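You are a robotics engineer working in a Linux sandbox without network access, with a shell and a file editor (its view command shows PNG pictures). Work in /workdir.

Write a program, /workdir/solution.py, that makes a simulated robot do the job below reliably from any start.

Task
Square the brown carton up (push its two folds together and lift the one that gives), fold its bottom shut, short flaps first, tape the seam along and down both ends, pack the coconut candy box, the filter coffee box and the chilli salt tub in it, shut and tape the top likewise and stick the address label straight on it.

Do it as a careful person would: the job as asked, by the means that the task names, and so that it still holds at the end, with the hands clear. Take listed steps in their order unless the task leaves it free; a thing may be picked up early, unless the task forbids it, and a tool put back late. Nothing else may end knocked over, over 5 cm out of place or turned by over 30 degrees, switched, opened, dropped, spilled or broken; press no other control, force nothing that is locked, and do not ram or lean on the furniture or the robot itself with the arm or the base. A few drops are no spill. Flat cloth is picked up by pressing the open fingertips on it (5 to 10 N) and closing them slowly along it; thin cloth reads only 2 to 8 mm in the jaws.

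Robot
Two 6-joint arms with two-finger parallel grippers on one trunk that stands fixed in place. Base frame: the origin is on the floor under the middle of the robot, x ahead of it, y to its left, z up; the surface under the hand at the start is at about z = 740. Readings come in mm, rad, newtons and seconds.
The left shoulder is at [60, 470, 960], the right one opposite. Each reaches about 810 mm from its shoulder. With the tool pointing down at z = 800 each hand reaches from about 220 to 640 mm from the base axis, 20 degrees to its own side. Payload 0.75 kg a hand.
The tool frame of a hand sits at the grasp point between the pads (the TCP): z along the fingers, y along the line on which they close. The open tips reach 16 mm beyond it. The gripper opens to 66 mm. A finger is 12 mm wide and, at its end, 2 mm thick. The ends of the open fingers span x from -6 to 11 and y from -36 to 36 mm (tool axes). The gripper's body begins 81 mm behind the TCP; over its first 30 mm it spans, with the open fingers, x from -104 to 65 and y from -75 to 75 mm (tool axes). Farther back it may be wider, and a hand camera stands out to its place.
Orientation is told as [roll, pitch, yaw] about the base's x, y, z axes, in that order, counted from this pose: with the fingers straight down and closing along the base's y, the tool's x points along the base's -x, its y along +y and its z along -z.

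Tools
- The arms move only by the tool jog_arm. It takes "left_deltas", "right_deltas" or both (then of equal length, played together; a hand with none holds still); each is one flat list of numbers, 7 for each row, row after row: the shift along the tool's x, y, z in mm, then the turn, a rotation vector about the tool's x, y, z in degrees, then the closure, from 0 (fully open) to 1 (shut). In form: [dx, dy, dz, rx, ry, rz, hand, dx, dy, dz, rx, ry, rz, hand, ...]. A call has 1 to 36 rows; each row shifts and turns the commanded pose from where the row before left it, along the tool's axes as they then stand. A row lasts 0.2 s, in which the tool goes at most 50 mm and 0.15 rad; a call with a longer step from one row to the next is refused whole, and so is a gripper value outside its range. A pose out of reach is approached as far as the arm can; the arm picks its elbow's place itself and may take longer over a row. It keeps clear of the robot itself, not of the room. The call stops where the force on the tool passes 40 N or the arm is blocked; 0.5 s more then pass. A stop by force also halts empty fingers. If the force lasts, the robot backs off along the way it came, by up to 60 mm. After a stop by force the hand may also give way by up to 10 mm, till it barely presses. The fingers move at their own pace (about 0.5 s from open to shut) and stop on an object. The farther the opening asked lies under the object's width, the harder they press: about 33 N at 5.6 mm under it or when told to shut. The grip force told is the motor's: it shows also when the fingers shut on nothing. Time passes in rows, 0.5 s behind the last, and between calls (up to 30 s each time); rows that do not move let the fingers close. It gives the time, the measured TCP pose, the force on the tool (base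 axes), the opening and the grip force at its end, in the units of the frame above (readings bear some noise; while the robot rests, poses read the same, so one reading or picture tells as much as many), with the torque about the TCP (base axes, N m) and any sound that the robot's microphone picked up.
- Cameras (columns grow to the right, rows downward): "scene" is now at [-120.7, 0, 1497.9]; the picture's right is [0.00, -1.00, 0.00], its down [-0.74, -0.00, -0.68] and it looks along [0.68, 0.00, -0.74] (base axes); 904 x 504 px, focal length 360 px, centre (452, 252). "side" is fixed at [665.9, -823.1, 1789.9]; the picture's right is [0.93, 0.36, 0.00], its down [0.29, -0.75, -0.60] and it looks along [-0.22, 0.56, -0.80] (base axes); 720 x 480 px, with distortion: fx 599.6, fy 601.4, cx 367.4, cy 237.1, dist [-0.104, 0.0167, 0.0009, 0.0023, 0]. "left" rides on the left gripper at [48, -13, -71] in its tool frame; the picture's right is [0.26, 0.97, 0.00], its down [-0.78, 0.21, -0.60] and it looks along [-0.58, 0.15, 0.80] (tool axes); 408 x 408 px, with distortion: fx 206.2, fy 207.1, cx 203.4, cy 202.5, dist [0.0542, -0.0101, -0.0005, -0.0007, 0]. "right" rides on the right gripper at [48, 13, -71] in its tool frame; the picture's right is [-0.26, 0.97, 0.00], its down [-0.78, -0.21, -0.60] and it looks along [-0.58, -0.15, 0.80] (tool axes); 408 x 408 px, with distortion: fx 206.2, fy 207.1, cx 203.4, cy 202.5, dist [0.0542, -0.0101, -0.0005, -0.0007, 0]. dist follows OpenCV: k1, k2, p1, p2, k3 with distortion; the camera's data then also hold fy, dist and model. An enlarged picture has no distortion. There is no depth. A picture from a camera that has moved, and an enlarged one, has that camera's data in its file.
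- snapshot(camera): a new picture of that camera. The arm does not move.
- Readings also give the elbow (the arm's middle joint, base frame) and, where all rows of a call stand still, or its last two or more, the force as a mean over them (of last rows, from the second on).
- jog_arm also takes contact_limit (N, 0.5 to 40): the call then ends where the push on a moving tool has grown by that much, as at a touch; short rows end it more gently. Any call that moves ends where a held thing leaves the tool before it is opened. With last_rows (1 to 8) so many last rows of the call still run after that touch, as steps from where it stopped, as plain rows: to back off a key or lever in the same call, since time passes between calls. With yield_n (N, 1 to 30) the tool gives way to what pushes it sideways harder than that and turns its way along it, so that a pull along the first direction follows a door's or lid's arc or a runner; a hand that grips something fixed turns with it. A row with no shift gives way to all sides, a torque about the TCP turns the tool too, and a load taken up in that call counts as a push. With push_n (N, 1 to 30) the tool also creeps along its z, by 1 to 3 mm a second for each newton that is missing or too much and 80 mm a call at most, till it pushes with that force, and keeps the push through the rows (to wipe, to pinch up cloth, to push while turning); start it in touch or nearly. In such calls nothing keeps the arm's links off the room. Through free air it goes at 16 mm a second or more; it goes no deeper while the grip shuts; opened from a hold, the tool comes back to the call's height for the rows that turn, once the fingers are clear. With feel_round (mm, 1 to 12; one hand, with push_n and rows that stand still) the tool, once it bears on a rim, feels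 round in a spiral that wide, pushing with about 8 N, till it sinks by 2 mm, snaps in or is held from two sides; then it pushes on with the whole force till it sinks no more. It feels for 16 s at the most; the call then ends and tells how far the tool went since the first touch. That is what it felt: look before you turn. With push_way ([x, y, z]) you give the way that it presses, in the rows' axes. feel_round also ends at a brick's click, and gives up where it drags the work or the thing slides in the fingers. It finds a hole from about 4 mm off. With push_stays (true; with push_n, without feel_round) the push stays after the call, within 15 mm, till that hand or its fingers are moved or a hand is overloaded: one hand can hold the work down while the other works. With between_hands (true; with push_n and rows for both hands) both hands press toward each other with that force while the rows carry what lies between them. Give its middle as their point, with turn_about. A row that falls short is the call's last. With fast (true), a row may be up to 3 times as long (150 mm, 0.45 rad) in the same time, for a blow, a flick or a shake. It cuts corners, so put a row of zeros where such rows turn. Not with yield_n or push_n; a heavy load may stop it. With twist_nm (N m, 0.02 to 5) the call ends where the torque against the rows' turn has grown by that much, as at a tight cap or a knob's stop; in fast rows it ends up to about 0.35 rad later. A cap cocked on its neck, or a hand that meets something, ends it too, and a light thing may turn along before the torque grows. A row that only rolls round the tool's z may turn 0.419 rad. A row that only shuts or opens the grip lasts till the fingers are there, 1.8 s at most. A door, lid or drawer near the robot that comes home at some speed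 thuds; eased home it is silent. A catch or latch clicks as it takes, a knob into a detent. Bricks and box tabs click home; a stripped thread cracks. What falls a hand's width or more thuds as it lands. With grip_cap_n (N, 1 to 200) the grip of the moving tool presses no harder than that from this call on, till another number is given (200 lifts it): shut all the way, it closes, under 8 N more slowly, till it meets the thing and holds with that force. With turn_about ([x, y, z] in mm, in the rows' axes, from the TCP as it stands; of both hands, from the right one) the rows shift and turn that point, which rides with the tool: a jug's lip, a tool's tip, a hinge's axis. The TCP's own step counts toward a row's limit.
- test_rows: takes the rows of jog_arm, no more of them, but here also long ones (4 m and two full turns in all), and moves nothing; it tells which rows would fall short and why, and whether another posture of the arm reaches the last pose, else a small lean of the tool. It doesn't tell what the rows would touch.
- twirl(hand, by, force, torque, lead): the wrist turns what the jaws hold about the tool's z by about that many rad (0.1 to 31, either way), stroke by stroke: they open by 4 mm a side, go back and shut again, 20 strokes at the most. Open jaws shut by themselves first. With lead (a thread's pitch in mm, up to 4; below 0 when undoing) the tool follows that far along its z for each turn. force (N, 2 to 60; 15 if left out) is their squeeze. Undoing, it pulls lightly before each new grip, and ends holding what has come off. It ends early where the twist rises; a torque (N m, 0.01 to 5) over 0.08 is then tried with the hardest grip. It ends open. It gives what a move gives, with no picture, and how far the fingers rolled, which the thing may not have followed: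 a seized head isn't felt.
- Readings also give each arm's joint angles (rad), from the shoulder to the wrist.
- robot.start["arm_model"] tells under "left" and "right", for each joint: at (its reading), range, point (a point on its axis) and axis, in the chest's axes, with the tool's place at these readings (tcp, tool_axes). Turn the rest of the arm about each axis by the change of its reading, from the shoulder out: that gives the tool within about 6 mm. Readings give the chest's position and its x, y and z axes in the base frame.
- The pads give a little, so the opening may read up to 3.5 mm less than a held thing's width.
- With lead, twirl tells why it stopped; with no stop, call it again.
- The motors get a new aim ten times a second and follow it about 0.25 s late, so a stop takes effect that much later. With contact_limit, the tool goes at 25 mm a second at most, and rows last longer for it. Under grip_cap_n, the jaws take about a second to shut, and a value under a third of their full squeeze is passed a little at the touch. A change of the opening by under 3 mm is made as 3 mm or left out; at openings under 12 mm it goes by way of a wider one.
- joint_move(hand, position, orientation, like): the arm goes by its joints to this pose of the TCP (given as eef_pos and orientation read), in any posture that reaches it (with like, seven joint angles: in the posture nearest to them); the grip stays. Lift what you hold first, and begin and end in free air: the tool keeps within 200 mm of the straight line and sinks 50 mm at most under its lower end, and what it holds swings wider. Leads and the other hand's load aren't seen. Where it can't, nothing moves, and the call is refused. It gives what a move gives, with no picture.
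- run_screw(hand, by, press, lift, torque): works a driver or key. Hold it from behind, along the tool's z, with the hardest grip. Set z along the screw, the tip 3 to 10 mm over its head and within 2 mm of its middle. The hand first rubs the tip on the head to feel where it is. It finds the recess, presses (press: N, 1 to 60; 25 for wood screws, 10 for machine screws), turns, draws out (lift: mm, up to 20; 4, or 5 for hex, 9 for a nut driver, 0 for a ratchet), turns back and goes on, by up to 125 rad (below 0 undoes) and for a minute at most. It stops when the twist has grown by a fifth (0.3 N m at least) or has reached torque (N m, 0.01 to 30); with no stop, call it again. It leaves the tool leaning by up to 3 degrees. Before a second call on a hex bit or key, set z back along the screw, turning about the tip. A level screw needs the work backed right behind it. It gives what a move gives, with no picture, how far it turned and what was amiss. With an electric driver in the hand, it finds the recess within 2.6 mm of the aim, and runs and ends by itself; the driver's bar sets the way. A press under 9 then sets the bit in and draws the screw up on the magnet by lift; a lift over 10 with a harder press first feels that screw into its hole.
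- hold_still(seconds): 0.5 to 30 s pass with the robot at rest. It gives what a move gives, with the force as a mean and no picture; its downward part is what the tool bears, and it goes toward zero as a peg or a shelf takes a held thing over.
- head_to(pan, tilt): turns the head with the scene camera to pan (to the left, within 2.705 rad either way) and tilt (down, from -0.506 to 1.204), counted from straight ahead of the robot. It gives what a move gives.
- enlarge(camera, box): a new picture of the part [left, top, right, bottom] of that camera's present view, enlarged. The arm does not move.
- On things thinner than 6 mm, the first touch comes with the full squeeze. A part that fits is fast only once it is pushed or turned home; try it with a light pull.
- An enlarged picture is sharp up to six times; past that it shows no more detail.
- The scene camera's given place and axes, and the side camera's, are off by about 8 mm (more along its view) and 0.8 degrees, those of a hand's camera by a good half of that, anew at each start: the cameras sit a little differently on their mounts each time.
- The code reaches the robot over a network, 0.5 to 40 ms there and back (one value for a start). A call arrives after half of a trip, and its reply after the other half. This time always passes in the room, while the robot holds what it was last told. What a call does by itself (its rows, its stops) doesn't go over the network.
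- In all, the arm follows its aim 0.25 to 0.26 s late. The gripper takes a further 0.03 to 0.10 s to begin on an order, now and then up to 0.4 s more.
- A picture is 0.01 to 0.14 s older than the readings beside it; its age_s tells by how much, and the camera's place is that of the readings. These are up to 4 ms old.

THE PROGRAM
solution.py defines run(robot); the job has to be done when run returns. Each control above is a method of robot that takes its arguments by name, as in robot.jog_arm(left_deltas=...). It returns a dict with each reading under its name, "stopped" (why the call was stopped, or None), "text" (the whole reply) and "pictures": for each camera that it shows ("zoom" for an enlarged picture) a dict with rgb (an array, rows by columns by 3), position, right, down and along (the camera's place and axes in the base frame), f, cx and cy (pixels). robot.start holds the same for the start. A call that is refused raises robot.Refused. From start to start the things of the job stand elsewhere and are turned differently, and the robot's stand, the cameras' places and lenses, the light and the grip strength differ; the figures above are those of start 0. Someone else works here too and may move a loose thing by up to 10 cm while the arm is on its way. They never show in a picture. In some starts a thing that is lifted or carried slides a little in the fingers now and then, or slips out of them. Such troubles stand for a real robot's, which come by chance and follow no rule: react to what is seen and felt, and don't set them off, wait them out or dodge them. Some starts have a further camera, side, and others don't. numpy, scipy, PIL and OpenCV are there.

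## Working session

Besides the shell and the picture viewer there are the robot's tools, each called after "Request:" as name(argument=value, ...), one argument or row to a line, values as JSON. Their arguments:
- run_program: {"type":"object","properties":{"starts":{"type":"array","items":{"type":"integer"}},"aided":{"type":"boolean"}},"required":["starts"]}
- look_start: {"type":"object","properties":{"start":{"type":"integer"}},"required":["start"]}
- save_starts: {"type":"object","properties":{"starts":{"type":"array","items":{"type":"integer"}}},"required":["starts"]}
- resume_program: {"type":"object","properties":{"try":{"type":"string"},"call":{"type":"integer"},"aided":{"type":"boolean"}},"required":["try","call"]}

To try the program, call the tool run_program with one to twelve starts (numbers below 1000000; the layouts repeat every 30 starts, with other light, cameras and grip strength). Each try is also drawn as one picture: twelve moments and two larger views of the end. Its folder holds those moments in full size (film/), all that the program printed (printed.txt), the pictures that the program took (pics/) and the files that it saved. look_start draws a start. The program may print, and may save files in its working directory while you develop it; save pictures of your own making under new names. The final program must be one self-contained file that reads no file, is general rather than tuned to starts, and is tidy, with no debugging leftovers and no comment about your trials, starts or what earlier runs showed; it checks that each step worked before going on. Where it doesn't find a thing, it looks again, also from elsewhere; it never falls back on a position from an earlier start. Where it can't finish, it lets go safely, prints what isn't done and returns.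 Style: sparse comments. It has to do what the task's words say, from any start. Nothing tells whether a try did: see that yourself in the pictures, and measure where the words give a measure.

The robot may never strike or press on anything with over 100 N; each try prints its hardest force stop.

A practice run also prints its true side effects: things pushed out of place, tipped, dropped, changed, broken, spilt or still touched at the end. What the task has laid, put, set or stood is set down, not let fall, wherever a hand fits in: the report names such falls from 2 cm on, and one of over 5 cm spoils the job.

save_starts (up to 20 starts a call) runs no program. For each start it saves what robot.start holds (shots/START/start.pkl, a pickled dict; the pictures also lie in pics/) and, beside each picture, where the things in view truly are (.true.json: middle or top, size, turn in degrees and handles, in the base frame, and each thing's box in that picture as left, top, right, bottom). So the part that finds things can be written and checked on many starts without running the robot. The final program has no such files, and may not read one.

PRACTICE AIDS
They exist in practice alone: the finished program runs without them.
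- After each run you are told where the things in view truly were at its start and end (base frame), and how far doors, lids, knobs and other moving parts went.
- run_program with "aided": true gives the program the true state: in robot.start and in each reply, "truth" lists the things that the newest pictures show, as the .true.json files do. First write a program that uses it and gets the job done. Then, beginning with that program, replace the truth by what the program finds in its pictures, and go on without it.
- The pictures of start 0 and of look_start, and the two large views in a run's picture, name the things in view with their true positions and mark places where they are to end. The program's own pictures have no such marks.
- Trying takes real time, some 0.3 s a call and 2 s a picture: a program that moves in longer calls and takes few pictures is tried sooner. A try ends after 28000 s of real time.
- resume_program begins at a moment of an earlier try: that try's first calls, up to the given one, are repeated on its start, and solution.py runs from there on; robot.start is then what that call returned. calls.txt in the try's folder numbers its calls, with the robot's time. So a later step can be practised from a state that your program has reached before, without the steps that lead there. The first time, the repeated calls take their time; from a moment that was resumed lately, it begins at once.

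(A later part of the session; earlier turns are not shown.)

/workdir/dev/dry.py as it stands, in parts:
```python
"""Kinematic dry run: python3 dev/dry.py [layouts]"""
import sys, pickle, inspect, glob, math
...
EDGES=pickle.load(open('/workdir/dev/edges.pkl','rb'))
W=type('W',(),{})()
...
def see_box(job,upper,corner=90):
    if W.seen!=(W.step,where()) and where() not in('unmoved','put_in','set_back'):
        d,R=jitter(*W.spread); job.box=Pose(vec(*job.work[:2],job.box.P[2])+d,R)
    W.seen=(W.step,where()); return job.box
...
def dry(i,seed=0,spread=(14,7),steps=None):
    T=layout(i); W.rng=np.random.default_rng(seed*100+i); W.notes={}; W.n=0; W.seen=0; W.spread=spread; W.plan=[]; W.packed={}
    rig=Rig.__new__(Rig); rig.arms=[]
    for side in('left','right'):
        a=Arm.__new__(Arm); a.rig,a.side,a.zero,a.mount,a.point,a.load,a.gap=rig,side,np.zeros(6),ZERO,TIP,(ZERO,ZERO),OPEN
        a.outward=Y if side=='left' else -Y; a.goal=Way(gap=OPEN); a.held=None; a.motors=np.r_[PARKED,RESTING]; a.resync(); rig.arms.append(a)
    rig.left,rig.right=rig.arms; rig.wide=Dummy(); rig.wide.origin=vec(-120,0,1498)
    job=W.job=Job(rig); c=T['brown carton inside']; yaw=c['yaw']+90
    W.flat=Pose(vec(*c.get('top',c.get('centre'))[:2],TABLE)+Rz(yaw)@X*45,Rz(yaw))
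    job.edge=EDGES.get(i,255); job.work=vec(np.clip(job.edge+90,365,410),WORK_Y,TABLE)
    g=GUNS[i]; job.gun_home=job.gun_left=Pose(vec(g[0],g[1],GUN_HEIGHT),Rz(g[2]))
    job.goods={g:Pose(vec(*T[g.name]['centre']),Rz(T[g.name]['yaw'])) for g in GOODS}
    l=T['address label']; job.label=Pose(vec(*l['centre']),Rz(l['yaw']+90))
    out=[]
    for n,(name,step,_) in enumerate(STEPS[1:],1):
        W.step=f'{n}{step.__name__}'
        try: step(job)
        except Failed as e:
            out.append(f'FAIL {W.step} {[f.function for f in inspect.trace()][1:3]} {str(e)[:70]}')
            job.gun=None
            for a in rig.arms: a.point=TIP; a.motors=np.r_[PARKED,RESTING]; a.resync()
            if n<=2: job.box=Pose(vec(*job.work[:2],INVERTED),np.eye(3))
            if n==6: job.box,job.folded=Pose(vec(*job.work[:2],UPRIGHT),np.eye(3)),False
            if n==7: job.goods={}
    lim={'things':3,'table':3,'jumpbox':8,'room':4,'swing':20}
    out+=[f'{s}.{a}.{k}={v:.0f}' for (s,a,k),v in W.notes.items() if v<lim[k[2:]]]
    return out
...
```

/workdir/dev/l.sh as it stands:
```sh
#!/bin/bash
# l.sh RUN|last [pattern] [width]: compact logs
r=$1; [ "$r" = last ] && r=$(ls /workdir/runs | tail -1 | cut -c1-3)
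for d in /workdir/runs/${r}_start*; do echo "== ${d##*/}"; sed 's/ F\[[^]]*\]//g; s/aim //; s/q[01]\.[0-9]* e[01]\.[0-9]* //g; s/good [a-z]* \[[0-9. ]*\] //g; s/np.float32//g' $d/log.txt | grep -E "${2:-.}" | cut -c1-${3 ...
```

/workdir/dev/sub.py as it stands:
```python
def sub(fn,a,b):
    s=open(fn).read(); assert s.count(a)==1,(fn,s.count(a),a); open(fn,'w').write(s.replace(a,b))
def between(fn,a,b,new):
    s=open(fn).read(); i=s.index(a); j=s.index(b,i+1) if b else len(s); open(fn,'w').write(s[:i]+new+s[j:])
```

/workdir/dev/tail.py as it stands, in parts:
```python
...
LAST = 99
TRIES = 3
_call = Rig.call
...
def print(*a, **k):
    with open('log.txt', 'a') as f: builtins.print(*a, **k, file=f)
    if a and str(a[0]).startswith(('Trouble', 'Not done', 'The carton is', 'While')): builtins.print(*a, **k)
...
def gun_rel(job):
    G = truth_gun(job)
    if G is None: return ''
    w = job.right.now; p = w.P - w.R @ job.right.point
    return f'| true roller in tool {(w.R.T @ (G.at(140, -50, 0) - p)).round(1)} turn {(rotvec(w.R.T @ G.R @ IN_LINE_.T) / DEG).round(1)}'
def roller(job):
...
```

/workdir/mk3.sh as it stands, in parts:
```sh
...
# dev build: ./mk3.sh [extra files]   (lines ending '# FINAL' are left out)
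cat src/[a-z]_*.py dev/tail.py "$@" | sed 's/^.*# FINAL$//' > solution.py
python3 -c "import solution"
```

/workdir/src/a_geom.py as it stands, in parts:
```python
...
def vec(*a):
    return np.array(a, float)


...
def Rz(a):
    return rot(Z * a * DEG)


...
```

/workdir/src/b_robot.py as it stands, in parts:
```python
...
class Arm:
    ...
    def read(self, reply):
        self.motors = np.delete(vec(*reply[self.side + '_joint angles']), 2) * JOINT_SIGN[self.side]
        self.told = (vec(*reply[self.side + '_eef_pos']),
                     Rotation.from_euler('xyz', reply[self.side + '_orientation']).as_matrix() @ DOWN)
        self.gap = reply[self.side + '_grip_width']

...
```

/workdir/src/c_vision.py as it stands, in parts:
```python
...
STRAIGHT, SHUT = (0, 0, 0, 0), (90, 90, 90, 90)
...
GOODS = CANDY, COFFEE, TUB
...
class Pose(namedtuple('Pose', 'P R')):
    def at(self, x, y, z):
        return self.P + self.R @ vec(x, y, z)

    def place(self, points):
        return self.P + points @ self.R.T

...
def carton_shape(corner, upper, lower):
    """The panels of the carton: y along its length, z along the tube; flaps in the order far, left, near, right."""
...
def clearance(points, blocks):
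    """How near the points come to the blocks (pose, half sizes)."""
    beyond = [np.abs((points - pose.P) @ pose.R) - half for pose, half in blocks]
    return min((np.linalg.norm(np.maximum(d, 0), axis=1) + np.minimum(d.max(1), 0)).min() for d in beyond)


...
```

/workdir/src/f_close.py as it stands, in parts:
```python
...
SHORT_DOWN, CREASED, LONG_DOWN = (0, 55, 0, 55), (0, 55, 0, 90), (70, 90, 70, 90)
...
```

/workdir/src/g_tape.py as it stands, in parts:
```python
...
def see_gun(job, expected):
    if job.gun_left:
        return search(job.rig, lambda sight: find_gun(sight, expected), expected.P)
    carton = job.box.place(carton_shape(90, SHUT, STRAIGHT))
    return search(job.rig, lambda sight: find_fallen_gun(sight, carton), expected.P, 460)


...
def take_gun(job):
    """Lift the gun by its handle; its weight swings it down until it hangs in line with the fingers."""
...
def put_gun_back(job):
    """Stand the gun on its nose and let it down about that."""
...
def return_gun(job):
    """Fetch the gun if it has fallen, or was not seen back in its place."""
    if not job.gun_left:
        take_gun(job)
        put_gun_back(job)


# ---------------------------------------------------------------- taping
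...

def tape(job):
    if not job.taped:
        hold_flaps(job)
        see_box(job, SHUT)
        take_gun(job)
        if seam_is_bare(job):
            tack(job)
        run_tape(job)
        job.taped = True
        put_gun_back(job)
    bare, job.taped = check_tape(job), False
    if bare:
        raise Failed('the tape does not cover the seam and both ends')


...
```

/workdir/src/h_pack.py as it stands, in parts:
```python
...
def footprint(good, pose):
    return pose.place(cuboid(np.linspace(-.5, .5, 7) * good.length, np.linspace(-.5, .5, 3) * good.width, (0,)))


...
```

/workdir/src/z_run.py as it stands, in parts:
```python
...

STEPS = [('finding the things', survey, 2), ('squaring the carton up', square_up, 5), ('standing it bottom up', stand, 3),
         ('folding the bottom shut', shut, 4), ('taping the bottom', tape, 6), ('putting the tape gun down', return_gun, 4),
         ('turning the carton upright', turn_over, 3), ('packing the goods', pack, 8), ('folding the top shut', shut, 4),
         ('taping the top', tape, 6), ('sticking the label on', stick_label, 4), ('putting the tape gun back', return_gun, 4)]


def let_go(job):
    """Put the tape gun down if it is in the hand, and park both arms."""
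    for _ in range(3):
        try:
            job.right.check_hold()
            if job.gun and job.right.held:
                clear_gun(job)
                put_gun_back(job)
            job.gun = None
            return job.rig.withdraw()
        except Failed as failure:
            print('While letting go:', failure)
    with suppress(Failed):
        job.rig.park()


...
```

Request:
run_program(
  starts=[2,13,17,20,27,10],
  aided=true,
)

```text
start 2: the program ran to its end; ended at 971 s after 778 calls; force stops 0; side effects: none; picture: runs/096_start2/film.png
truly, at the start (base frame, mm): brown carton middle [408.0, -171.0, 742.0], turned -75.0 degrees; coconut candy box middle [336.0, 39.0, 757.0], turned 159.0 degrees; brown carton inside top [365.0, -182.0, 823.0], turned -75.0 degrees; filter coffee box middle [336.0, 148.0, 760.0], turned -160.0 degrees; chilli salt tub middle [367.0, 297.0, 763.0], turned 79.0 degrees; address label middle [566.0, 101.0, 815.0], turned -111.0 degrees; brown carton left bottom flap middle [316.0, -164.0, 748.0], turned to 0.0 degrees (shut 90.0, open 0.0); brown carton front bottom flap middle [320.0, -194.0, 742.0], turned to 0.0 degrees (shut 90.0, open 0.0); brown carton left wall middle [400.0, -142.0, 748.0], turned to 2.0 degrees (shut 90.0, open 0.0); brown carton back bottom flap middle [361.0, -349.0, 751.0], turned to 0.0 degrees (shut 90.0, open 0.0); brown carton back wall middle [449.0, -325.0, 751.0], turned to 178.0 degrees (shut 90.0, open 0.0); brown carton left top flap middle [485.0, -119.0, 748.0], turned to 0.0 degrees (shut 90.0, open 0.0); brown carton right bottom flap middle [372.0, -377.0, 745.0], turned to -0.0 degrees (shut 90.0, open 0.0); brown carton front top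 flap middle [496.0, -148.0, 742.0], turned to 0.0 degrees (shut 90.0, open 0.0); brown carton right wall middle [457.0, -355.0, 745.0], turned to 2.0 degrees (shut 90.0, open 0.0); brown carton back top flap middle [537.0, -302.0, 751.0], turned to 0.0 degrees (shut 90.0, open 0.0)
truly, at the end (base frame, mm): brown carton middle [454.0, -215.0, 792.0], turned -91.0 degrees; coconut candy box middle [384.0, -163.0, 764.0], turned 178.0 degrees; brown carton inside top [372.0, -214.0, 748.0], turned -91.0 degrees; filter coffee box middle [406.0, -223.0, 766.0], turned -179.0 degrees; chilli salt tub middle [319.0, -218.0, 768.0], turned -101.0 degrees; address label middle [335.0, -212.0, 845.0], turned 180.0 degrees; brown carton right top flap middle [372.0, -283.0, 838.0], turned to 91.0 degrees (shut 90.0, open 0.0); brown carton front top flap middle [413.0, -215.0, 843.0], turned to 90.2 degrees (shut 90.0, open 0.0); brown carton back top flap middle [331.0, -209.0, 843.0], turned to 90.3 degrees (shut 90.0, open 0.0); brown carton right wall middle [371.0, -323.0, 792.0], turned to 91.7 degrees (shut 90.0, open 0.0)
truly, parts that move: brown carton left bottom flap turns from 90 (shut) to 0 (open) degrees: 0 at the start, 0 to 107.2 on the way, 89.7 at the end; brown carton front bottom flap turns from 90 (shut) to 0 (open) degrees: 0 at the start, 0 to 90.3 on the way, 90 at the end; brown carton left wall turns from 90 (shut) to 0 (open) degrees: 2 at the start, 2 to 135 on the way, 91.7 at the end; brown carton back bottom flap turns from 90 (shut) to 0 (open) degrees: 0 at the start, 0 to 90.6 on the way, 90 at the end; brown carton back wall turns from 90 (shut) to 0 (open) degrees: 178 at the start, 45 to 178 on the way, 88.3 at the end; brown carton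 left top flap turns from 90 (shut) to 0 (open) degrees: 0 at the start, 0 to 105.8 on the way, 90 at the end; brown carton right bottom flap turns from 90 (shut) to 0 (open) degrees: -0 at the start, -0 to 154.6 on the way, 89.7 at the end; brown carton front top flap turns from 90 (shut) to 0 (open) degrees: 0 at the start, -0.8 to 90.3 on the way, 90.2 at the end
Trouble taping the bottom: the tape gun has slipped out of the fingers.
Trouble taping the top: the tape gun has slipped out of the fingers.
The carton is packed, taped and labelled.

start 13: the program ran to its end; ended at 914 s after 736 calls; force stops 0; side effects: none; picture: runs/096_start13/film.png
truly, at the start (base frame, mm): brown carton middle [317.0, -172.0, 742.0], turned -91.0 degrees; coconut candy box middle [488.0, 19.0, 757.0], turned -22.0 degrees; brown carton inside top [273.0, -171.0, 823.0], turned -91.0 degrees; filter coffee box middle [253.0, 222.0, 760.0], turned 152.0 degrees; chilli salt tub middle [305.0, 68.0, 763.0], turned 34.0 degrees; address label middle [471.0, 181.0, 815.0], turned -80.0 degrees; brown carton left top flap middle [405.0, -143.0, 748.0], turned to 0.0 degrees (shut 90.0, open 0.0); brown carton front top flap middle [409.0, -174.0, 742.0], turned to 0.0 degrees (shut 90.0, open 0.0); brown carton left wall middle [318.0, -142.0, 748.0], turned to 2.0 degrees (shut 90.0, open 0.0); brown carton back top flap middle [406.0, -334.0, 751.0], turned to 0.0 degrees (shut 90.0, open 0.0); brown carton left bottom flap middle [231.0, -140.0, 748.0], turned to 0.0 degrees (shut 90.0, open 0.0); brown carton back wall middle [314.0, -332.0, 751.0], turned to 178.0 degrees (shut 90.0, open 0.0); brown carton front bottom flap middle [226.0, -170.0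, 742.0], turned to 0.0 degrees (shut 90.0, open 0.0); brown carton right top flap middle [401.0, -364.0, 745.0], turned to -0.0 degrees (shut 90.0, open 0.0); brown carton right wall middle [314.0, -362.0, 745.0], turned to 2.0 degrees (shut 90.0, open 0.0); label feeder middle [496.0, 185.0, 777.0], turned -80.0 degrees
truly, at the end (base frame, mm): brown carton middle [452.0, -213.0, 792.0], turned -89.0 degrees; coconut candy box middle [385.0, -158.0, 764.0], turned 2.0 degrees; brown carton inside top [370.0, -214.0, 748.0], turned -89.0 degrees; filter coffee box middle [404.0, -219.0, 765.0], turned -180.0 degrees; chilli salt tub middle [319.0, -218.0, 768.0], turned -174.0 degrees; address label middle [332.0, -212.0, 845.0], turned -179.0 degrees; brown carton right top flap middle [372.0, -283.0, 838.0], turned to 91.8 degrees (shut 90.0, open 0.0); brown carton front top flap middle [411.0, -213.0, 843.0], turned to 90.2 degrees (shut 90.0, open 0.0); brown carton back top flap middle [329.0, -210.0, 843.0], turned to 90.3 degrees (shut 90.0, open 0.0); brown carton right wall middle [371.0, -324.0, 792.0], turned to 91.3 degrees (shut 90.0, open 0.0); brown carton left top flap middle [368.0, -141.0, 839.0], turned to 90.0 degrees (shut 90.0, open 0.0)
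truly, parts that move: brown carton left top flap turns from 90 (shut) to 0 (open) degrees: 0 at the start, 0 to 105.7 on the way, 90 at the end; brown carton front top flap turns from 90 (shut) to 0 (open) degrees: 0 at the start, -0.9 to 90.4 on the way, 90.2 at the end; brown carton left wall turns from 90 (shut) to 0 (open) degrees: 2 at the start, 2 to 135 on the way, 91.3 at the end; brown carton back top flap turns from 90 (shut) to 0 (open) degrees: 0 at the start, -0.3 to 90.4 on the way, 90.3 at the end; brown carton left bottom flap turns from 90 (shut) to 0 (open) degrees: 0 at the start, 0 to 105.9 on the way, 89.7 at the end; brown carton back wall turns from 90 (shut) to 0 (open) degrees: 178 at the start, 45 to 178 on the way, 88.7 at the end; brown carton front bottom flap turns from 90 (shut) to 0 (open) degrees: 0 at the start, 0 to 90.3 on the way, 90 at the end; brown carton right top flap turns from 90 (shut) to 0 (open) degrees: -0 at the start, -0 to 154.8 on the way, 91.8 at the end
Trouble taping the top: the tape gun has slipped out of the fingers.
The carton is packed, taped and labelled.

start 17: the program ran to its end; ended at 961 s after 764 calls; force stops 0; side effects: none; picture: runs/096_start17/film.png
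truly, at the start (base frame, mm): brown carton middle [408.0, -176.0, 742.0], turned -78.0 degrees; coconut candy box middle [555.0, 61.0, 757.0], turned -11.0 degrees; brown carton inside top [365.0, -186.0, 823.0], turned -78.0 degrees; filter coffee box middle [400.0, 81.0, 760.0], turned 79.0 degrees; chilli salt tub middle [388.0, 233.0, 763.0], turned 100.0 degrees; address label middle [572.0, 192.0, 815.0], turned -102.0 degrees; brown carton left wall middle [402.0, -147.0, 748.0], turned to 2.0 degrees (shut 90.0, open 0.0); brown carton left bottom flap middle [316.0, -165.0, 748.0], turned to 0.0 degrees (shut 90.0, open 0.0); brown carton front bottom flap middle [319.0, -195.0, 742.0], turned to 0.0 degrees (shut 90.0, open 0.0); brown carton left top flap middle [488.0, -129.0, 748.0], turned to 0.0 degrees (shut 90.0, open 0.0); brown carton front top flap middle [498.0, -157.0, 742.0], turned to 0.0 degrees (shut 90.0, open 0.0); brown carton back wall middle [441.0, -333.0, 751.0], turned to 178.0 degrees (shut 90.0, open 0.0); brown carton back bottom flap middle [352.0, -352.0, 751.0], turned to 0.0 degrees (shut 90.0, open 0.0); brown carton back top flap middle [531.0, -314.0, 751.0], turned to 0.0 degrees (shut 90.0, open 0.0); label feeder middle [598.0, 187.0, 777.0], turned -102.0 degrees; red tape gun middle [533.0, -502.0, 769.0], turned 28.0 degrees
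truly, at the end (base frame, mm): brown carton middle [444.0, -214.0, 792.0], turned -89.0 degrees; coconut candy box middle [378.0, -157.0, 764.0], turned 0.0 degrees; brown carton inside top [363.0, -216.0, 748.0], turned -89.0 degrees; filter coffee box middle [394.0, -223.0, 765.0], turned -1.0 degrees; chilli salt tub middle [310.0, -216.0, 766.0], turned -81.0 degrees; address label middle [324.0, -212.0, 845.0], turned -179.0 degrees; brown carton right top flap middle [365.0, -284.0, 839.0], turned to 90.0 degrees (shut 90.0, open 0.0); brown carton front top flap middle [404.0, -215.0, 843.0], turned to 90.2 degrees (shut 90.0, open 0.0); brown carton back top flap middle [321.0, -211.0, 843.0], turned to 90.3 degrees (shut 90.0, open 0.0); brown carton right wall middle [365.0, -325.0, 792.0], turned to 92.0 degrees (shut 90.0, open 0.0); brown carton left top flap middle [360.0, -142.0, 839.0], turned to 90.0 degrees (shut 90.0, open 0.0)
truly, parts that move: brown carton left wall turns from 90 (shut) to 0 (open) degrees: 2 at the start, 2 to 135 on the way, 92 at the end; brown carton left bottom flap turns from 90 (shut) to 0 (open) degrees: 0 at the start, 0 to 106.9 on the way, 89.7 at the end; brown carton front bottom flap turns from 90 (shut) to 0 (open) degrees: 0 at the start, -1.1 to 90.3 on the way, 90 at the end; brown carton left top flap turns from 90 (shut) to 0 (open) degrees: 0 at the start, 0 to 105.9 on the way, 90 at the end; brown carton front top flap turns from 90 (shut) to 0 (open) degrees: 0 at the start, -1.7 to 90.3 on the way, 90.2 at the end; brown carton back wall turns from 90 (shut) to 0 (open) degrees: 178 at the start, 45 to 178 on the way, 88 at the end; brown carton back bottom flap turns from 90 (shut) to 0 (open) degrees: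 0 at the start, -0.9 to 90.7 on the way, 90 at the end; brown carton back top flap turns from 90 (shut) to 0 (open) degrees: 0 at the start, -0.2 to 90.3 on the way, 90.3 at the end
Trouble taping the bottom: the tape gun is not seen in the hand.
While letting go: the tape gun has slipped out of the fingers
Trouble taping the top: the tape gun has slipped out of the fingers.
The carton is packed, taped and labelled.

start 20: the program ran to its end; ended at 926 s after 758 calls; force stops 0; side effects: none; picture: runs/096_start20/film.png
truly, at the start (base frame, mm): brown carton middle [354.0, -7.0, 742.0], turned -80.0 degrees; coconut candy box middle [364.0, 169.0, 757.0], turned 8.0 degrees; brown carton inside top [311.0, -15.0, 823.0], turned -80.0 degrees; filter coffee box middle [436.0, 292.0, 760.0], turned 129.0 degrees; chilli salt tub middle [524.0, 111.0, 763.0], turned 138.0 degrees; address label middle [643.0, 207.0, 815.0], turned -98.0 degrees; brown carton left wall middle [349.0, 23.0, 748.0], turned to 2.0 degrees (shut 90.0, open 0.0); brown carton left bottom flap middle [263.0, 7.0, 748.0], turned to 0.0 degrees (shut 90.0, open 0.0); brown carton front bottom flap middle [265.0, -23.0, 742.0], turned to 0.0 degrees (shut 90.0, open 0.0); brown carton back wall middle [383.0, -164.0, 751.0], turned to 178.0 degrees (shut 90.0, open 0.0); brown carton back bottom flap middle [293.0, -181.0, 751.0], turned to 0.0 degrees (shut 90.0, open 0.0); brown carton left top flap middle [435.0, 38.0, 748.0], turned to 0.0 degrees (shut 90.0, open 0.0); brown carton front top flap middle [444.0, 9.0, 742.0], turned to 0.0 degrees (shut 90.0, open 0.0); brown carton back top flap middle [473.0, -148.0, 751.0], turned to 0.0 degrees (shut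 90.0, open 0.0); label feeder middle [669.0, 203.0, 777.0], turned -98.0 degrees; leaflet middle [702.0, -138.0, 873.0], turned -90.0 degrees
truly, at the end (base frame, mm): brown carton middle [445.0, -215.0, 792.0], turned -95.0 degrees; coconut candy box middle [386.0, -155.0, 764.0], turned -2.0 degrees; brown carton inside top [364.0, -208.0, 748.0], turned -95.0 degrees; filter coffee box middle [397.0, -219.0, 765.0], turned -5.0 degrees; chilli salt tub middle [312.0, -207.0, 766.0], turned -16.0 degrees; address label middle [325.0, -204.0, 845.0], turned 176.0 degrees; brown carton right top flap middle [357.0, -278.0, 838.0], turned to 91.2 degrees (shut 90.0, open 0.0); brown carton front top flap middle [404.0, -211.0, 843.0], turned to 90.3 degrees (shut 90.0, open 0.0); brown carton back top flap middle [322.0, -204.0, 843.0], turned to 90.3 degrees (shut 90.0, open 0.0); brown carton right wall middle [354.0, -319.0, 792.0], turned to 90.0 degrees (shut 90.0, open 0.0)
truly, parts that move: brown carton left wall turns from 90 (shut) to 0 (open) degrees: 2 at the start, 2 to 135 on the way, 90 at the end; brown carton left bottom flap turns from 90 (shut) to 0 (open) degrees: 0 at the start, 0 to 106.4 on the way, 89.7 at the end; brown carton front bottom flap turns from 90 (shut) to 0 (open) degrees: 0 at the start, 0 to 90.3 on the way, 90 at the end; brown carton back wall turns from 90 (shut) to 0 (open) degrees: 178 at the start, 45 to 178 on the way, 90 at the end; brown carton back bottom flap turns from 90 (shut) to 0 (open) degrees: 0 at the start, 0 to 90.6 on the way, 90 at the end; brown carton left top flap turns from 90 (shut) to 0 (open) degrees: 0 at the start, 0 to 106.1 on the way, 90 at the end; brown carton front top flap turns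 from 90 (shut) to 0 (open) degrees: 0 at the start, -1.9 to 90.5 on the way, 90.3 at the end; brown carton back top flap turns from 90 (shut) to 0 (open) degrees: 0 at the start, -0.4 to 90.3 on the way, 90.3 at the end
Trouble taping the bottom: the tape gun has slipped out of the fingers.
The carton is packed, taped and labelled.

start 27: the program ran to its end; ended at 1022 s after 811 calls; force stops 1, the hardest at 47 N; side effects: none; picture: runs/096_start27/film.png
truly, at the start (base frame, mm): brown carton middle [351.0, -158.0, 742.0], turned -84.0 degrees; coconut candy box middle [317.0, 57.0, 757.0], turned -12.0 degrees; brown carton inside top [307.0, -163.0, 823.0], turned -84.0 degrees; filter coffee box middle [333.0, 348.0, 760.0], turned -7.0 degrees; chilli salt tub middle [297.0, 253.0, 763.0], turned -5.0 degrees; address label middle [457.0, 79.0, 815.0], turned -91.0 degrees; brown carton left wall middle [348.0, -128.0, 748.0], turned to 2.0 degrees (shut 90.0, open 0.0); brown carton back wall middle [368.0, -317.0, 751.0], turned to 178.0 degrees (shut 90.0, open 0.0); brown carton front top flap middle [442.0, -148.0, 742.0], turned to 0.0 degrees (shut 90.0, open 0.0); brown carton left top flap middle [435.0, -119.0, 748.0], turned to 0.0 degrees (shut 90.0, open 0.0); brown carton left bottom flap middle [261.0, -138.0, 748.0], turned to 0.0 degrees (shut 90.0, open 0.0); brown carton front bottom flap middle [260.0, -168.0, 742.0], turned to 0.0 degrees (shut 90.0, open 0.0); brown carton back top flap middle [459.0, -307.0, 751.0], turned to 0.0 degrees (shut 90.0, open 0.0); brown carton back bottom flap middle [278.0, -327.0, 751.0], turned to 0.0 degrees (shut 90.0, open 0.0); brown carton right wall middle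 [372.0, -347.0, 745.0], turned to 2.0 degrees (shut 90.0, open 0.0); brown carton right top flap middle [459.0, -337.0, 745.0], turned to -0.0 degrees (shut 90.0, open 0.0)
truly, at the end (base frame, mm): brown carton middle [442.0, -209.0, 792.0], turned -90.0 degrees; coconut candy box middle [376.0, -154.0, 764.0], turned -4.0 degrees; brown carton inside top [360.0, -209.0, 748.0], turned -90.0 degrees; filter coffee box middle [391.0, -217.0, 765.0], turned -2.0 degrees; chilli salt tub middle [312.0, -207.0, 767.0], turned -157.0 degrees; address label middle [322.0, -205.0, 845.0], turned 180.0 degrees; brown carton right top flap middle [361.0, -277.0, 838.0], turned to 92.1 degrees (shut 90.0, open 0.0); brown carton front top flap middle [401.0, -209.0, 843.0], turned to 90.3 degrees (shut 90.0, open 0.0); brown carton back top flap middle [319.0, -203.0, 843.0], turned to 90.3 degrees (shut 90.0, open 0.0); brown carton right wall middle [360.0, -318.0, 792.0], turned to 92.2 degrees (shut 90.0, open 0.0); brown carton left top flap middle [358.0, -135.0, 839.0], turned to 90.0 degrees (shut 90.0, open 0.0)
truly, parts that move: brown carton left wall turns from 90 (shut) to 0 (open) degrees: 2 at the start, 2 to 135 on the way, 92.2 at the end; brown carton back wall turns from 90 (shut) to 0 (open) degrees: 178 at the start, 45 to 178 on the way, 87.8 at the end; brown carton front top flap turns from 90 (shut) to 0 (open) degrees: 0 at the start, -1.1 to 90.4 on the way, 90.3 at the end; brown carton left top flap turns from 90 (shut) to 0 (open) degrees: 0 at the start, 0 to 105.7 on the way, 90 at the end; brown carton left bottom flap turns from 90 (shut) to 0 (open) degrees: 0 at the start, 0 to 106.2 on the way, 89.7 at the end; brown carton front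 bottom flap turns from 90 (shut) to 0 (open) degrees: 0 at the start, 0 to 90.3 on the way, 90 at the end; brown carton back top flap turns from 90 (shut) to 0 (open) degrees: 0 at the start, -0.2 to 90.3 on the way, 90.3 at the end; brown carton back bottom flap turns from 90 (shut) to 0 (open) degrees: 0 at the start, 0 to 90.6 on the way, 90 at the end
Trouble taping the bottom: the tape gun has slipped out of the fingers.
Trouble taping the bottom: stopped in row 3 (right hand): the force on the tool passed its limit at 47 N (the readings are from after the stop); the commanded pose is now the measured one.
Trouble taping the top: the tape gun has slipped out of the fingers.
The carton is packed, taped and labelled.

start 10: the program ran to its end; ended at 1003 s after 819 calls; force stops 1, the hardest at 40 N; side effects: none; picture: runs/096_start10/film.png
truly, at the start (base frame, mm): brown carton middle [450.0, -70.0, 742.0], turned -90.0 degrees; coconut candy box middle [433.0, 153.0, 757.0], turned 78.0 degrees; brown carton inside top [405.0, -70.0, 823.0], turned -90.0 degrees; filter coffee box middle [309.0, 340.0, 760.0], turned -100.0 degrees; chilli salt tub middle [482.0, 348.0, 763.0], turned 55.0 degrees; address label middle [555.0, 210.0, 815.0], turned -90.0 degrees; brown carton left bottom flap middle [363.0, -40.0, 748.0], turned to 0.0 degrees (shut 90.0, open 0.0); brown carton front bottom flap middle [359.0, -70.0, 742.0], turned to 0.0 degrees (shut 90.0, open 0.0); brown carton left wall middle [450.0, -40.0, 748.0], turned to 2.0 degrees (shut 90.0, open 0.0); brown carton back bottom flap middle [359.0, -230.0, 751.0], turned to 0.0 degrees (shut 90.0, open 0.0); brown carton back wall middle [450.0, -230.0, 751.0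], turned to 178.0 degrees (shut 90.0, open 0.0); brown carton right bottom flap middle [363.0, -260.0, 745.0], turned to -0.0 degrees (shut 90.0, open 0.0); brown carton right wall middle [450.0, -260.0, 745.0], turned to 2.0 degrees (shut 90.0, open 0.0); brown carton left top flap middle [537.0, -40.0, 748.0], turned to 0.0 degrees (shut 90.0, open 0.0); brown carton front top flap middle [541.0, -70.0, 742.0], turned to 0.0 degrees (shut 90.0, open 0.0); label feeder middle [581.0, 210.0, 777.0], turned -90.0 degrees
truly, at the end (base frame, mm): brown carton middle [452.0, -216.0, 792.0], turned -90.0 degrees; coconut candy box middle [387.0, -164.0, 764.0], turned 2.0 degrees; brown carton inside top [370.0, -216.0, 748.0], turned -90.0 degrees; filter coffee box middle [404.0, -223.0, 765.0], turned 180.0 degrees; chilli salt tub middle [324.0, -223.0, 768.0], turned -95.0 degrees; address label middle [333.0, -215.0, 845.0], turned 180.0 degrees; brown carton right top flap middle [369.0, -287.0, 839.0], turned to 90.0 degrees (shut 90.0, open 0.0); brown carton front top flap middle [411.0, -216.0, 843.0], turned to 90.2 degrees (shut 90.0, open 0.0); brown carton back top flap middle [329.0, -216.0, 843.0], turned to 90.3 degrees (shut 90.0, open 0.0); brown carton right wall middle [369.0, -328.0, 792.0], turned to 89.7 degrees (shut 90.0, open 0.0); brown carton left top flap middle [370.0, -145.0, 839.0], turned to 90.0 degrees (shut 90.0, open 0.0)
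truly, parts that move: brown carton left bottom flap turns from 90 (shut) to 0 (open) degrees: 0 at the start, 0 to 107.3 on the way, 89.7 at the end; brown carton front bottom flap turns from 90 (shut) to 0 (open) degrees: 0 at the start, 0 to 90.3 on the way, 90 at the end; brown carton left wall turns from 90 (shut) to 0 (open) degrees: 2 at the start, 2 to 135 on the way, 89.7 at the end; brown carton back bottom flap turns from 90 (shut) to 0 (open) degrees: 0 at the start, 0 to 90.8 on the way, 90 at the end; brown carton back wall turns from 90 (shut) to 0 (open) degrees: 178 at the start, 45 to 178 on the way, 90.3 at the end; brown carton right bottom flap turns from 90 (shut) to 0 (open) degrees: -0 at the start, -0 to 159 on the way, 89.7 at the end; brown carton right wall turns from 90 (shut) to 0 (open) degrees: 2 at the start, 2 to 135 on the way, 89.7 at the end; brown carton left top flap turns from 90 (shut) to 0 (open) degrees: 0 at the start, 0 to 106.1 on the way, 90 at the end
Trouble taping the bottom: the tape gun has slipped out of the fingers.
Trouble taping the bottom: stopped in row 3 (right hand): the force on the tool passed its limit at 40 N (the readings are from after the stop); the commanded pose is now the measured one.
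The carton is packed, taped and labelled.
```

```bash
cd /workdir; rm -rf keep/src_096; cp -r src keep/src_096; dev/l.sh 096 'DROP|TRUE|gun room|FAILED|SHORT|STOP.*force|^back|held gun' 175 | sed 's/| true \[[0-9 -]*\].*top \[[0-9, -]*\]//; s/| true roller in tool//' | awk '/^==/{p=($2 ~ /27|10/)} p' | head -50
```

```text
== 096_start10
gun room 93 [0 0 1]
held gun [-19 4.5 -4] 0.96 [-78.7 -36.8 222.4]  [-84.2 -39 221.9] turn [-0.9 -19.6 0.9]
held gun [7.5 6.8 -5.5] 0.96 [24.7 -37 235.2]  [14.3 -44.1 239.1] turn [0.5 6.2 -3.1]
held gun [23.5 12.8 -6.6] 0.93 [88.2 -36.8 223.4]  [79.4 -44.4 226.2] turn [-0.3 23.2 -5.1]
DROP at [361 -470 934]
  FAILED call 236 t 302 l [2 -1 4] w66 r [5 8 13] w0 ['thud']  ['tape:1690', 'tack:1624', 'ho
STOP 254 stopped in row 3 (right hand): the force on the tool passed its limit at 40 N (the readings are from after the stop); the commande
  FAILED call 254 t 322 l [0 0 0] w58 r [0 0 0] w58  ['tape:1686', 'hold_flaps:1379', 'centre
TRUE 298 none [374.9 -421 827]
gun room 3 [-0.7 -0.7 0]
TRUE 308 none [469 -419.7 827]
gun room 3 [-0.7 -0.7 0]
TRUE 318 none [384.9 -453.6 769]
gun room 13 [0 0 1]
held gun [-25.8 0.8 -3.1] 0.96 [-101.1 -36.5 208.7]  [-104.3 -37.1 208.3] turn [-1.2 -25.3 -0.3]
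held gun [21.5 6 -7] 0.94 [77.7 -36.7 220.3]  [73.7 -46.4 222.1] turn [1.3 21.5 0.5]
back [-1.727 3.007 0] 1.75
gun room 100 [0 0 1]
held gun [-23.8 1.5 -5.5] 0.96 [-96.7 -36.6 212.7]  [-101.1 -36.8 212.9] turn [-1.1 -23.4 -0.7]
held gun [15 9 -9.2] 0.96 [51.3 -36.9 231.4]  [44.1 -43.8 231.8] turn [0.7 14.2 0.3]
DROP at [364 -216 874]
back [10.84 7.977 0] 2.5
== 096_start27
gun room 106 [0 0 1]
held gun [-29 6 -7.9] 0.94 [-119.9 -36.5 207.4]  [-124.2 -33.2 204.7] turn [-0.4 -29.3 0.1]
held gun [14.5 15.4 -10.4] 0.96 [49.8 -37.1 238.1]  [41.7 -33.3 237] turn [-0.8 14.4 -3.6]
DROP at [368 -462 933]
  FAILED call 230 t 300 l [3 0 4] w66 r [5 7 10] w0 ['thud']  ['tape:1690', 'tack:1624', 'hove
STOP 248 stopped in row 3 (right hand): the force on the tool passed its limit at 47 N (the readings are from after the stop); the commande
  FAILED call 248 t 321 l [0 0 0] w58 r [0 0 0] w58  ['tape:1686', 'hold_flaps:1379', 'centre
TRUE 286 none [365.4 -458.5 789]
gun room -24 [0.4 -0.9 0]
TRUE 296 none [325.2 -499.3 769]
gun room 3 [0 0 1]
TRUE 306 none [410.6 -520.9 769]
gun room 37 [0 0 1]
held gun [-27 4.5 -7] 0.94 [-111.2 -36.6 209.9]  [-118.3 -32.5 204.7] turn [0.6 -27.4 -4.4]
held gun [8 11.2 -8.9] 0.95 [24 -37.1 239.3]  [19 -34.1 238] turn [-0.3 8.2 -0.5]
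held gun [16 12 -10] 0.96 [55.3 -37 233.2]  [51 -35.4 232.6] turn [0.1 15.9 0.2]
back [-0.8544 -1.175 0] -0.25
gun room 113 [0 0 1]
DROP at [461 -527 947]
  FAILED call 633 t 799 l [5 -1 1] w66 r [1 0 4] w0  ['tape:1688', 'take_gun:1530', 'go:27
TRUE 653 none [474.6 -553.9 769]
gun room 126 [0 0 1]
held gun [-28 6.4 -7.8] 0.94 [-116.4 -36.6 209.7]  [-122.8 -31.9 205.5] turn [-0.3 -28.5 -1.7]
held gun [12.8 13.9 -10.9] 0.95 [41.8 -37.1 238.4]  [36.2 -33.5 237.8] turn [-0.3 12.4 -0.3]
back [0.2541 -0.1331 0] -1.0
```

```bash
cd /workdir && python3 - <<'EOF'
exec(open('dev/sub.py').read())
f='src/g_tape.py'
sub(f,"""    if not job.gun_left:
        take_gun(job)
        put_gun_back(job)
""","""    if not job.gun_left:
        see_box(job, LONG_DOWN)
        take_gun(job)
        put_gun_back(job)
""")
sub(f,"def tape(job):\n","def tape(job):\n    return_gun(job)\n")
sub(f,"carton = job.box.place(carton_shape(90, SHUT, STRAIGHT))","carton = job.box.place(carton_shape(90, LONG_DOWN, STRAIGHT))")
between('src/z_run.py',"STEPS = [","def let_go","""STEPS = [('finding the things', survey, 2), ('squaring the carton up', square_up, 5), ('standing it bottom up', stand, 3),
         ('folding the bottom shut', shut, 4), ('taping the bottom', tape, 8), ('turning the carton upright', turn_over, 3),
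         ('packing the goods', pack, 8), ('folding the top shut', shut, 4), ('taping the top', tape, 8),
         ('sticking the label on', stick_label, 4)]


""")
sub('dev/dry.py',"if n==6: job.box","if n==5: job.box"); sub('dev/dry.py',"if n==7: job.goods","if n==6: job.goods")
sub('dev/tail.py',"TRIES = 3","TRIES = 5")
EOF
cat > /tmp/t.py <<'EOF'
exec(open('dev/dry.py').read().split("if __name__")[0])
_layout=layout
def layout(i):
    import copy
    T=copy.deepcopy(_layout(i)); rng=np.random.default_rng(SEED*1000+i)
    g=GOODS[rng.integers(3)]; c0=vec(*T[g.name]['centre'])
    for _ in range(200):
        c=c0+Rz(rng.uniform(0,360))@X*rng.uniform(30,100); yaw=T[g.name]['yaw']+rng.uniform(-30,30)
        others=[(Pose(vec(*T[o.name]['centre']),Rz(T[o.name]['yaw'])),vec(*o[2:5])/2) for o in GOODS if o!=g]
        l=T['address label']; L=Pose(vec(*l['centre']),Rz(l['yaw']+90))
        others+=[(Pose(L.at(26,0,-35),L.R),vec(61,62,38)),(Pose(vec(380,-220,790),np.eye(3)),vec(105,125,100))]
        if c[0]>EDGES.get(i,255)+30 and clearance(footprint(g,Pose(c,Rz(yaw))),others)>8: break
    MOVED[g]=Pose(c,Rz(yaw)); return T
MOVED={}
_pack=pack
def pack2(job):
    for g,p in MOVED.items(): job.goods[g]=p
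    MOVED.clear(); _pack(job)
STEPS=[(n,pack2 if f is pack else f,t) for n,f,t in STEPS]
for SEED in range(int(sys.argv[1]),int(sys.argv[2])):
  for i in range(30):
    out=[o for o in dry(i,SEED,spread=(10,5)) if 'pack' in o and 'room' not in o]
    if out or len(W.plan)>7: print(SEED,i,out,W.plan,flush=True)
EOF
(timeout 550 python3 /tmp/t.py 1 3 > /tmp/o1 &  timeout 550 python3 /tmp/t.py 3 5 > /tmp/o2; wait); cat /tmp/o1 /tmp/o2 | cut -c1-250
```

```text
1 4 ['6pack2.pick.l-things=-0'] ['lgreen', 'rgreen', 'lred', 'rred', 'lcard', 'rcard']
1 13 ['6pack2.pick.l-things=2'] ['lgreen', 'rgreen', 'lred', 'rred', 'rcard']
1 25 ['6pack2.pick.l-things=3'] ['rgreen', 'lred', 'rred', 'lcard', 'rcard']
2 4 ['6pack2.pick.l-things=-0'] ['lgreen', 'rgreen', 'lred', 'rred', 'lcard', 'rcard']
3 4 ['6pack2.pick.l-things=3'] ['lgreen', 'rgreen', 'lred', 'rred', 'lcard', 'rcard']
3 16 ['6pack2.pick.l-things=2'] ['lgreen', 'rgreen', 'lred', 'rred', 'lcard', 'rcard']
3 25 ['6pack2.pick.l-things=3'] ['rgreen', 'lred', 'rred', 'lcard', 'rcard']
4 4 ['6pack2.pick.l-things=-0'] ['lgreen', 'rgreen', 'lred', 'rred', 'lcard', 'rcard']
```

```bash
cd /workdir && cat mkfinal.sh && cat mk3.sh && ls src keep && wc -l src/*.py
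```

```text
#!/bin/bash
# final build: drops '# DEV' lines
cat src/[a-z]_*.py | grep -v '# DEV$' | sed 's/  # FINAL$//' > solution.py
python3 -c "import solution"
#!/bin/bash
# dev build: ./mk3.sh [extra files]   (lines ending '# FINAL' are left out)
cat src/[a-z]_*.py dev/tail.py "$@" | sed 's/^.*# FINAL$//' > solution.py
python3 -c "import solution"
keep:
sol_092.py
src_092
src_094
src_096

src:
a_geom.py
b_robot.py
c_vision.py
d_start.py
e_erect.py
f_close.py
g_tape.py
h_pack.py
i_label.py
z_run.py
  154 src/a_geom.py
  283 src/b_robot.py
  397 src/c_vision.py
  164 src/d_start.py
  276 src/e_erect.py
  121 src/f_close.py
  332 src/g_tape.py
  208 src/h_pack.py
  117 src/i_label.py
   50 src/z_run.py
 2102 total
```

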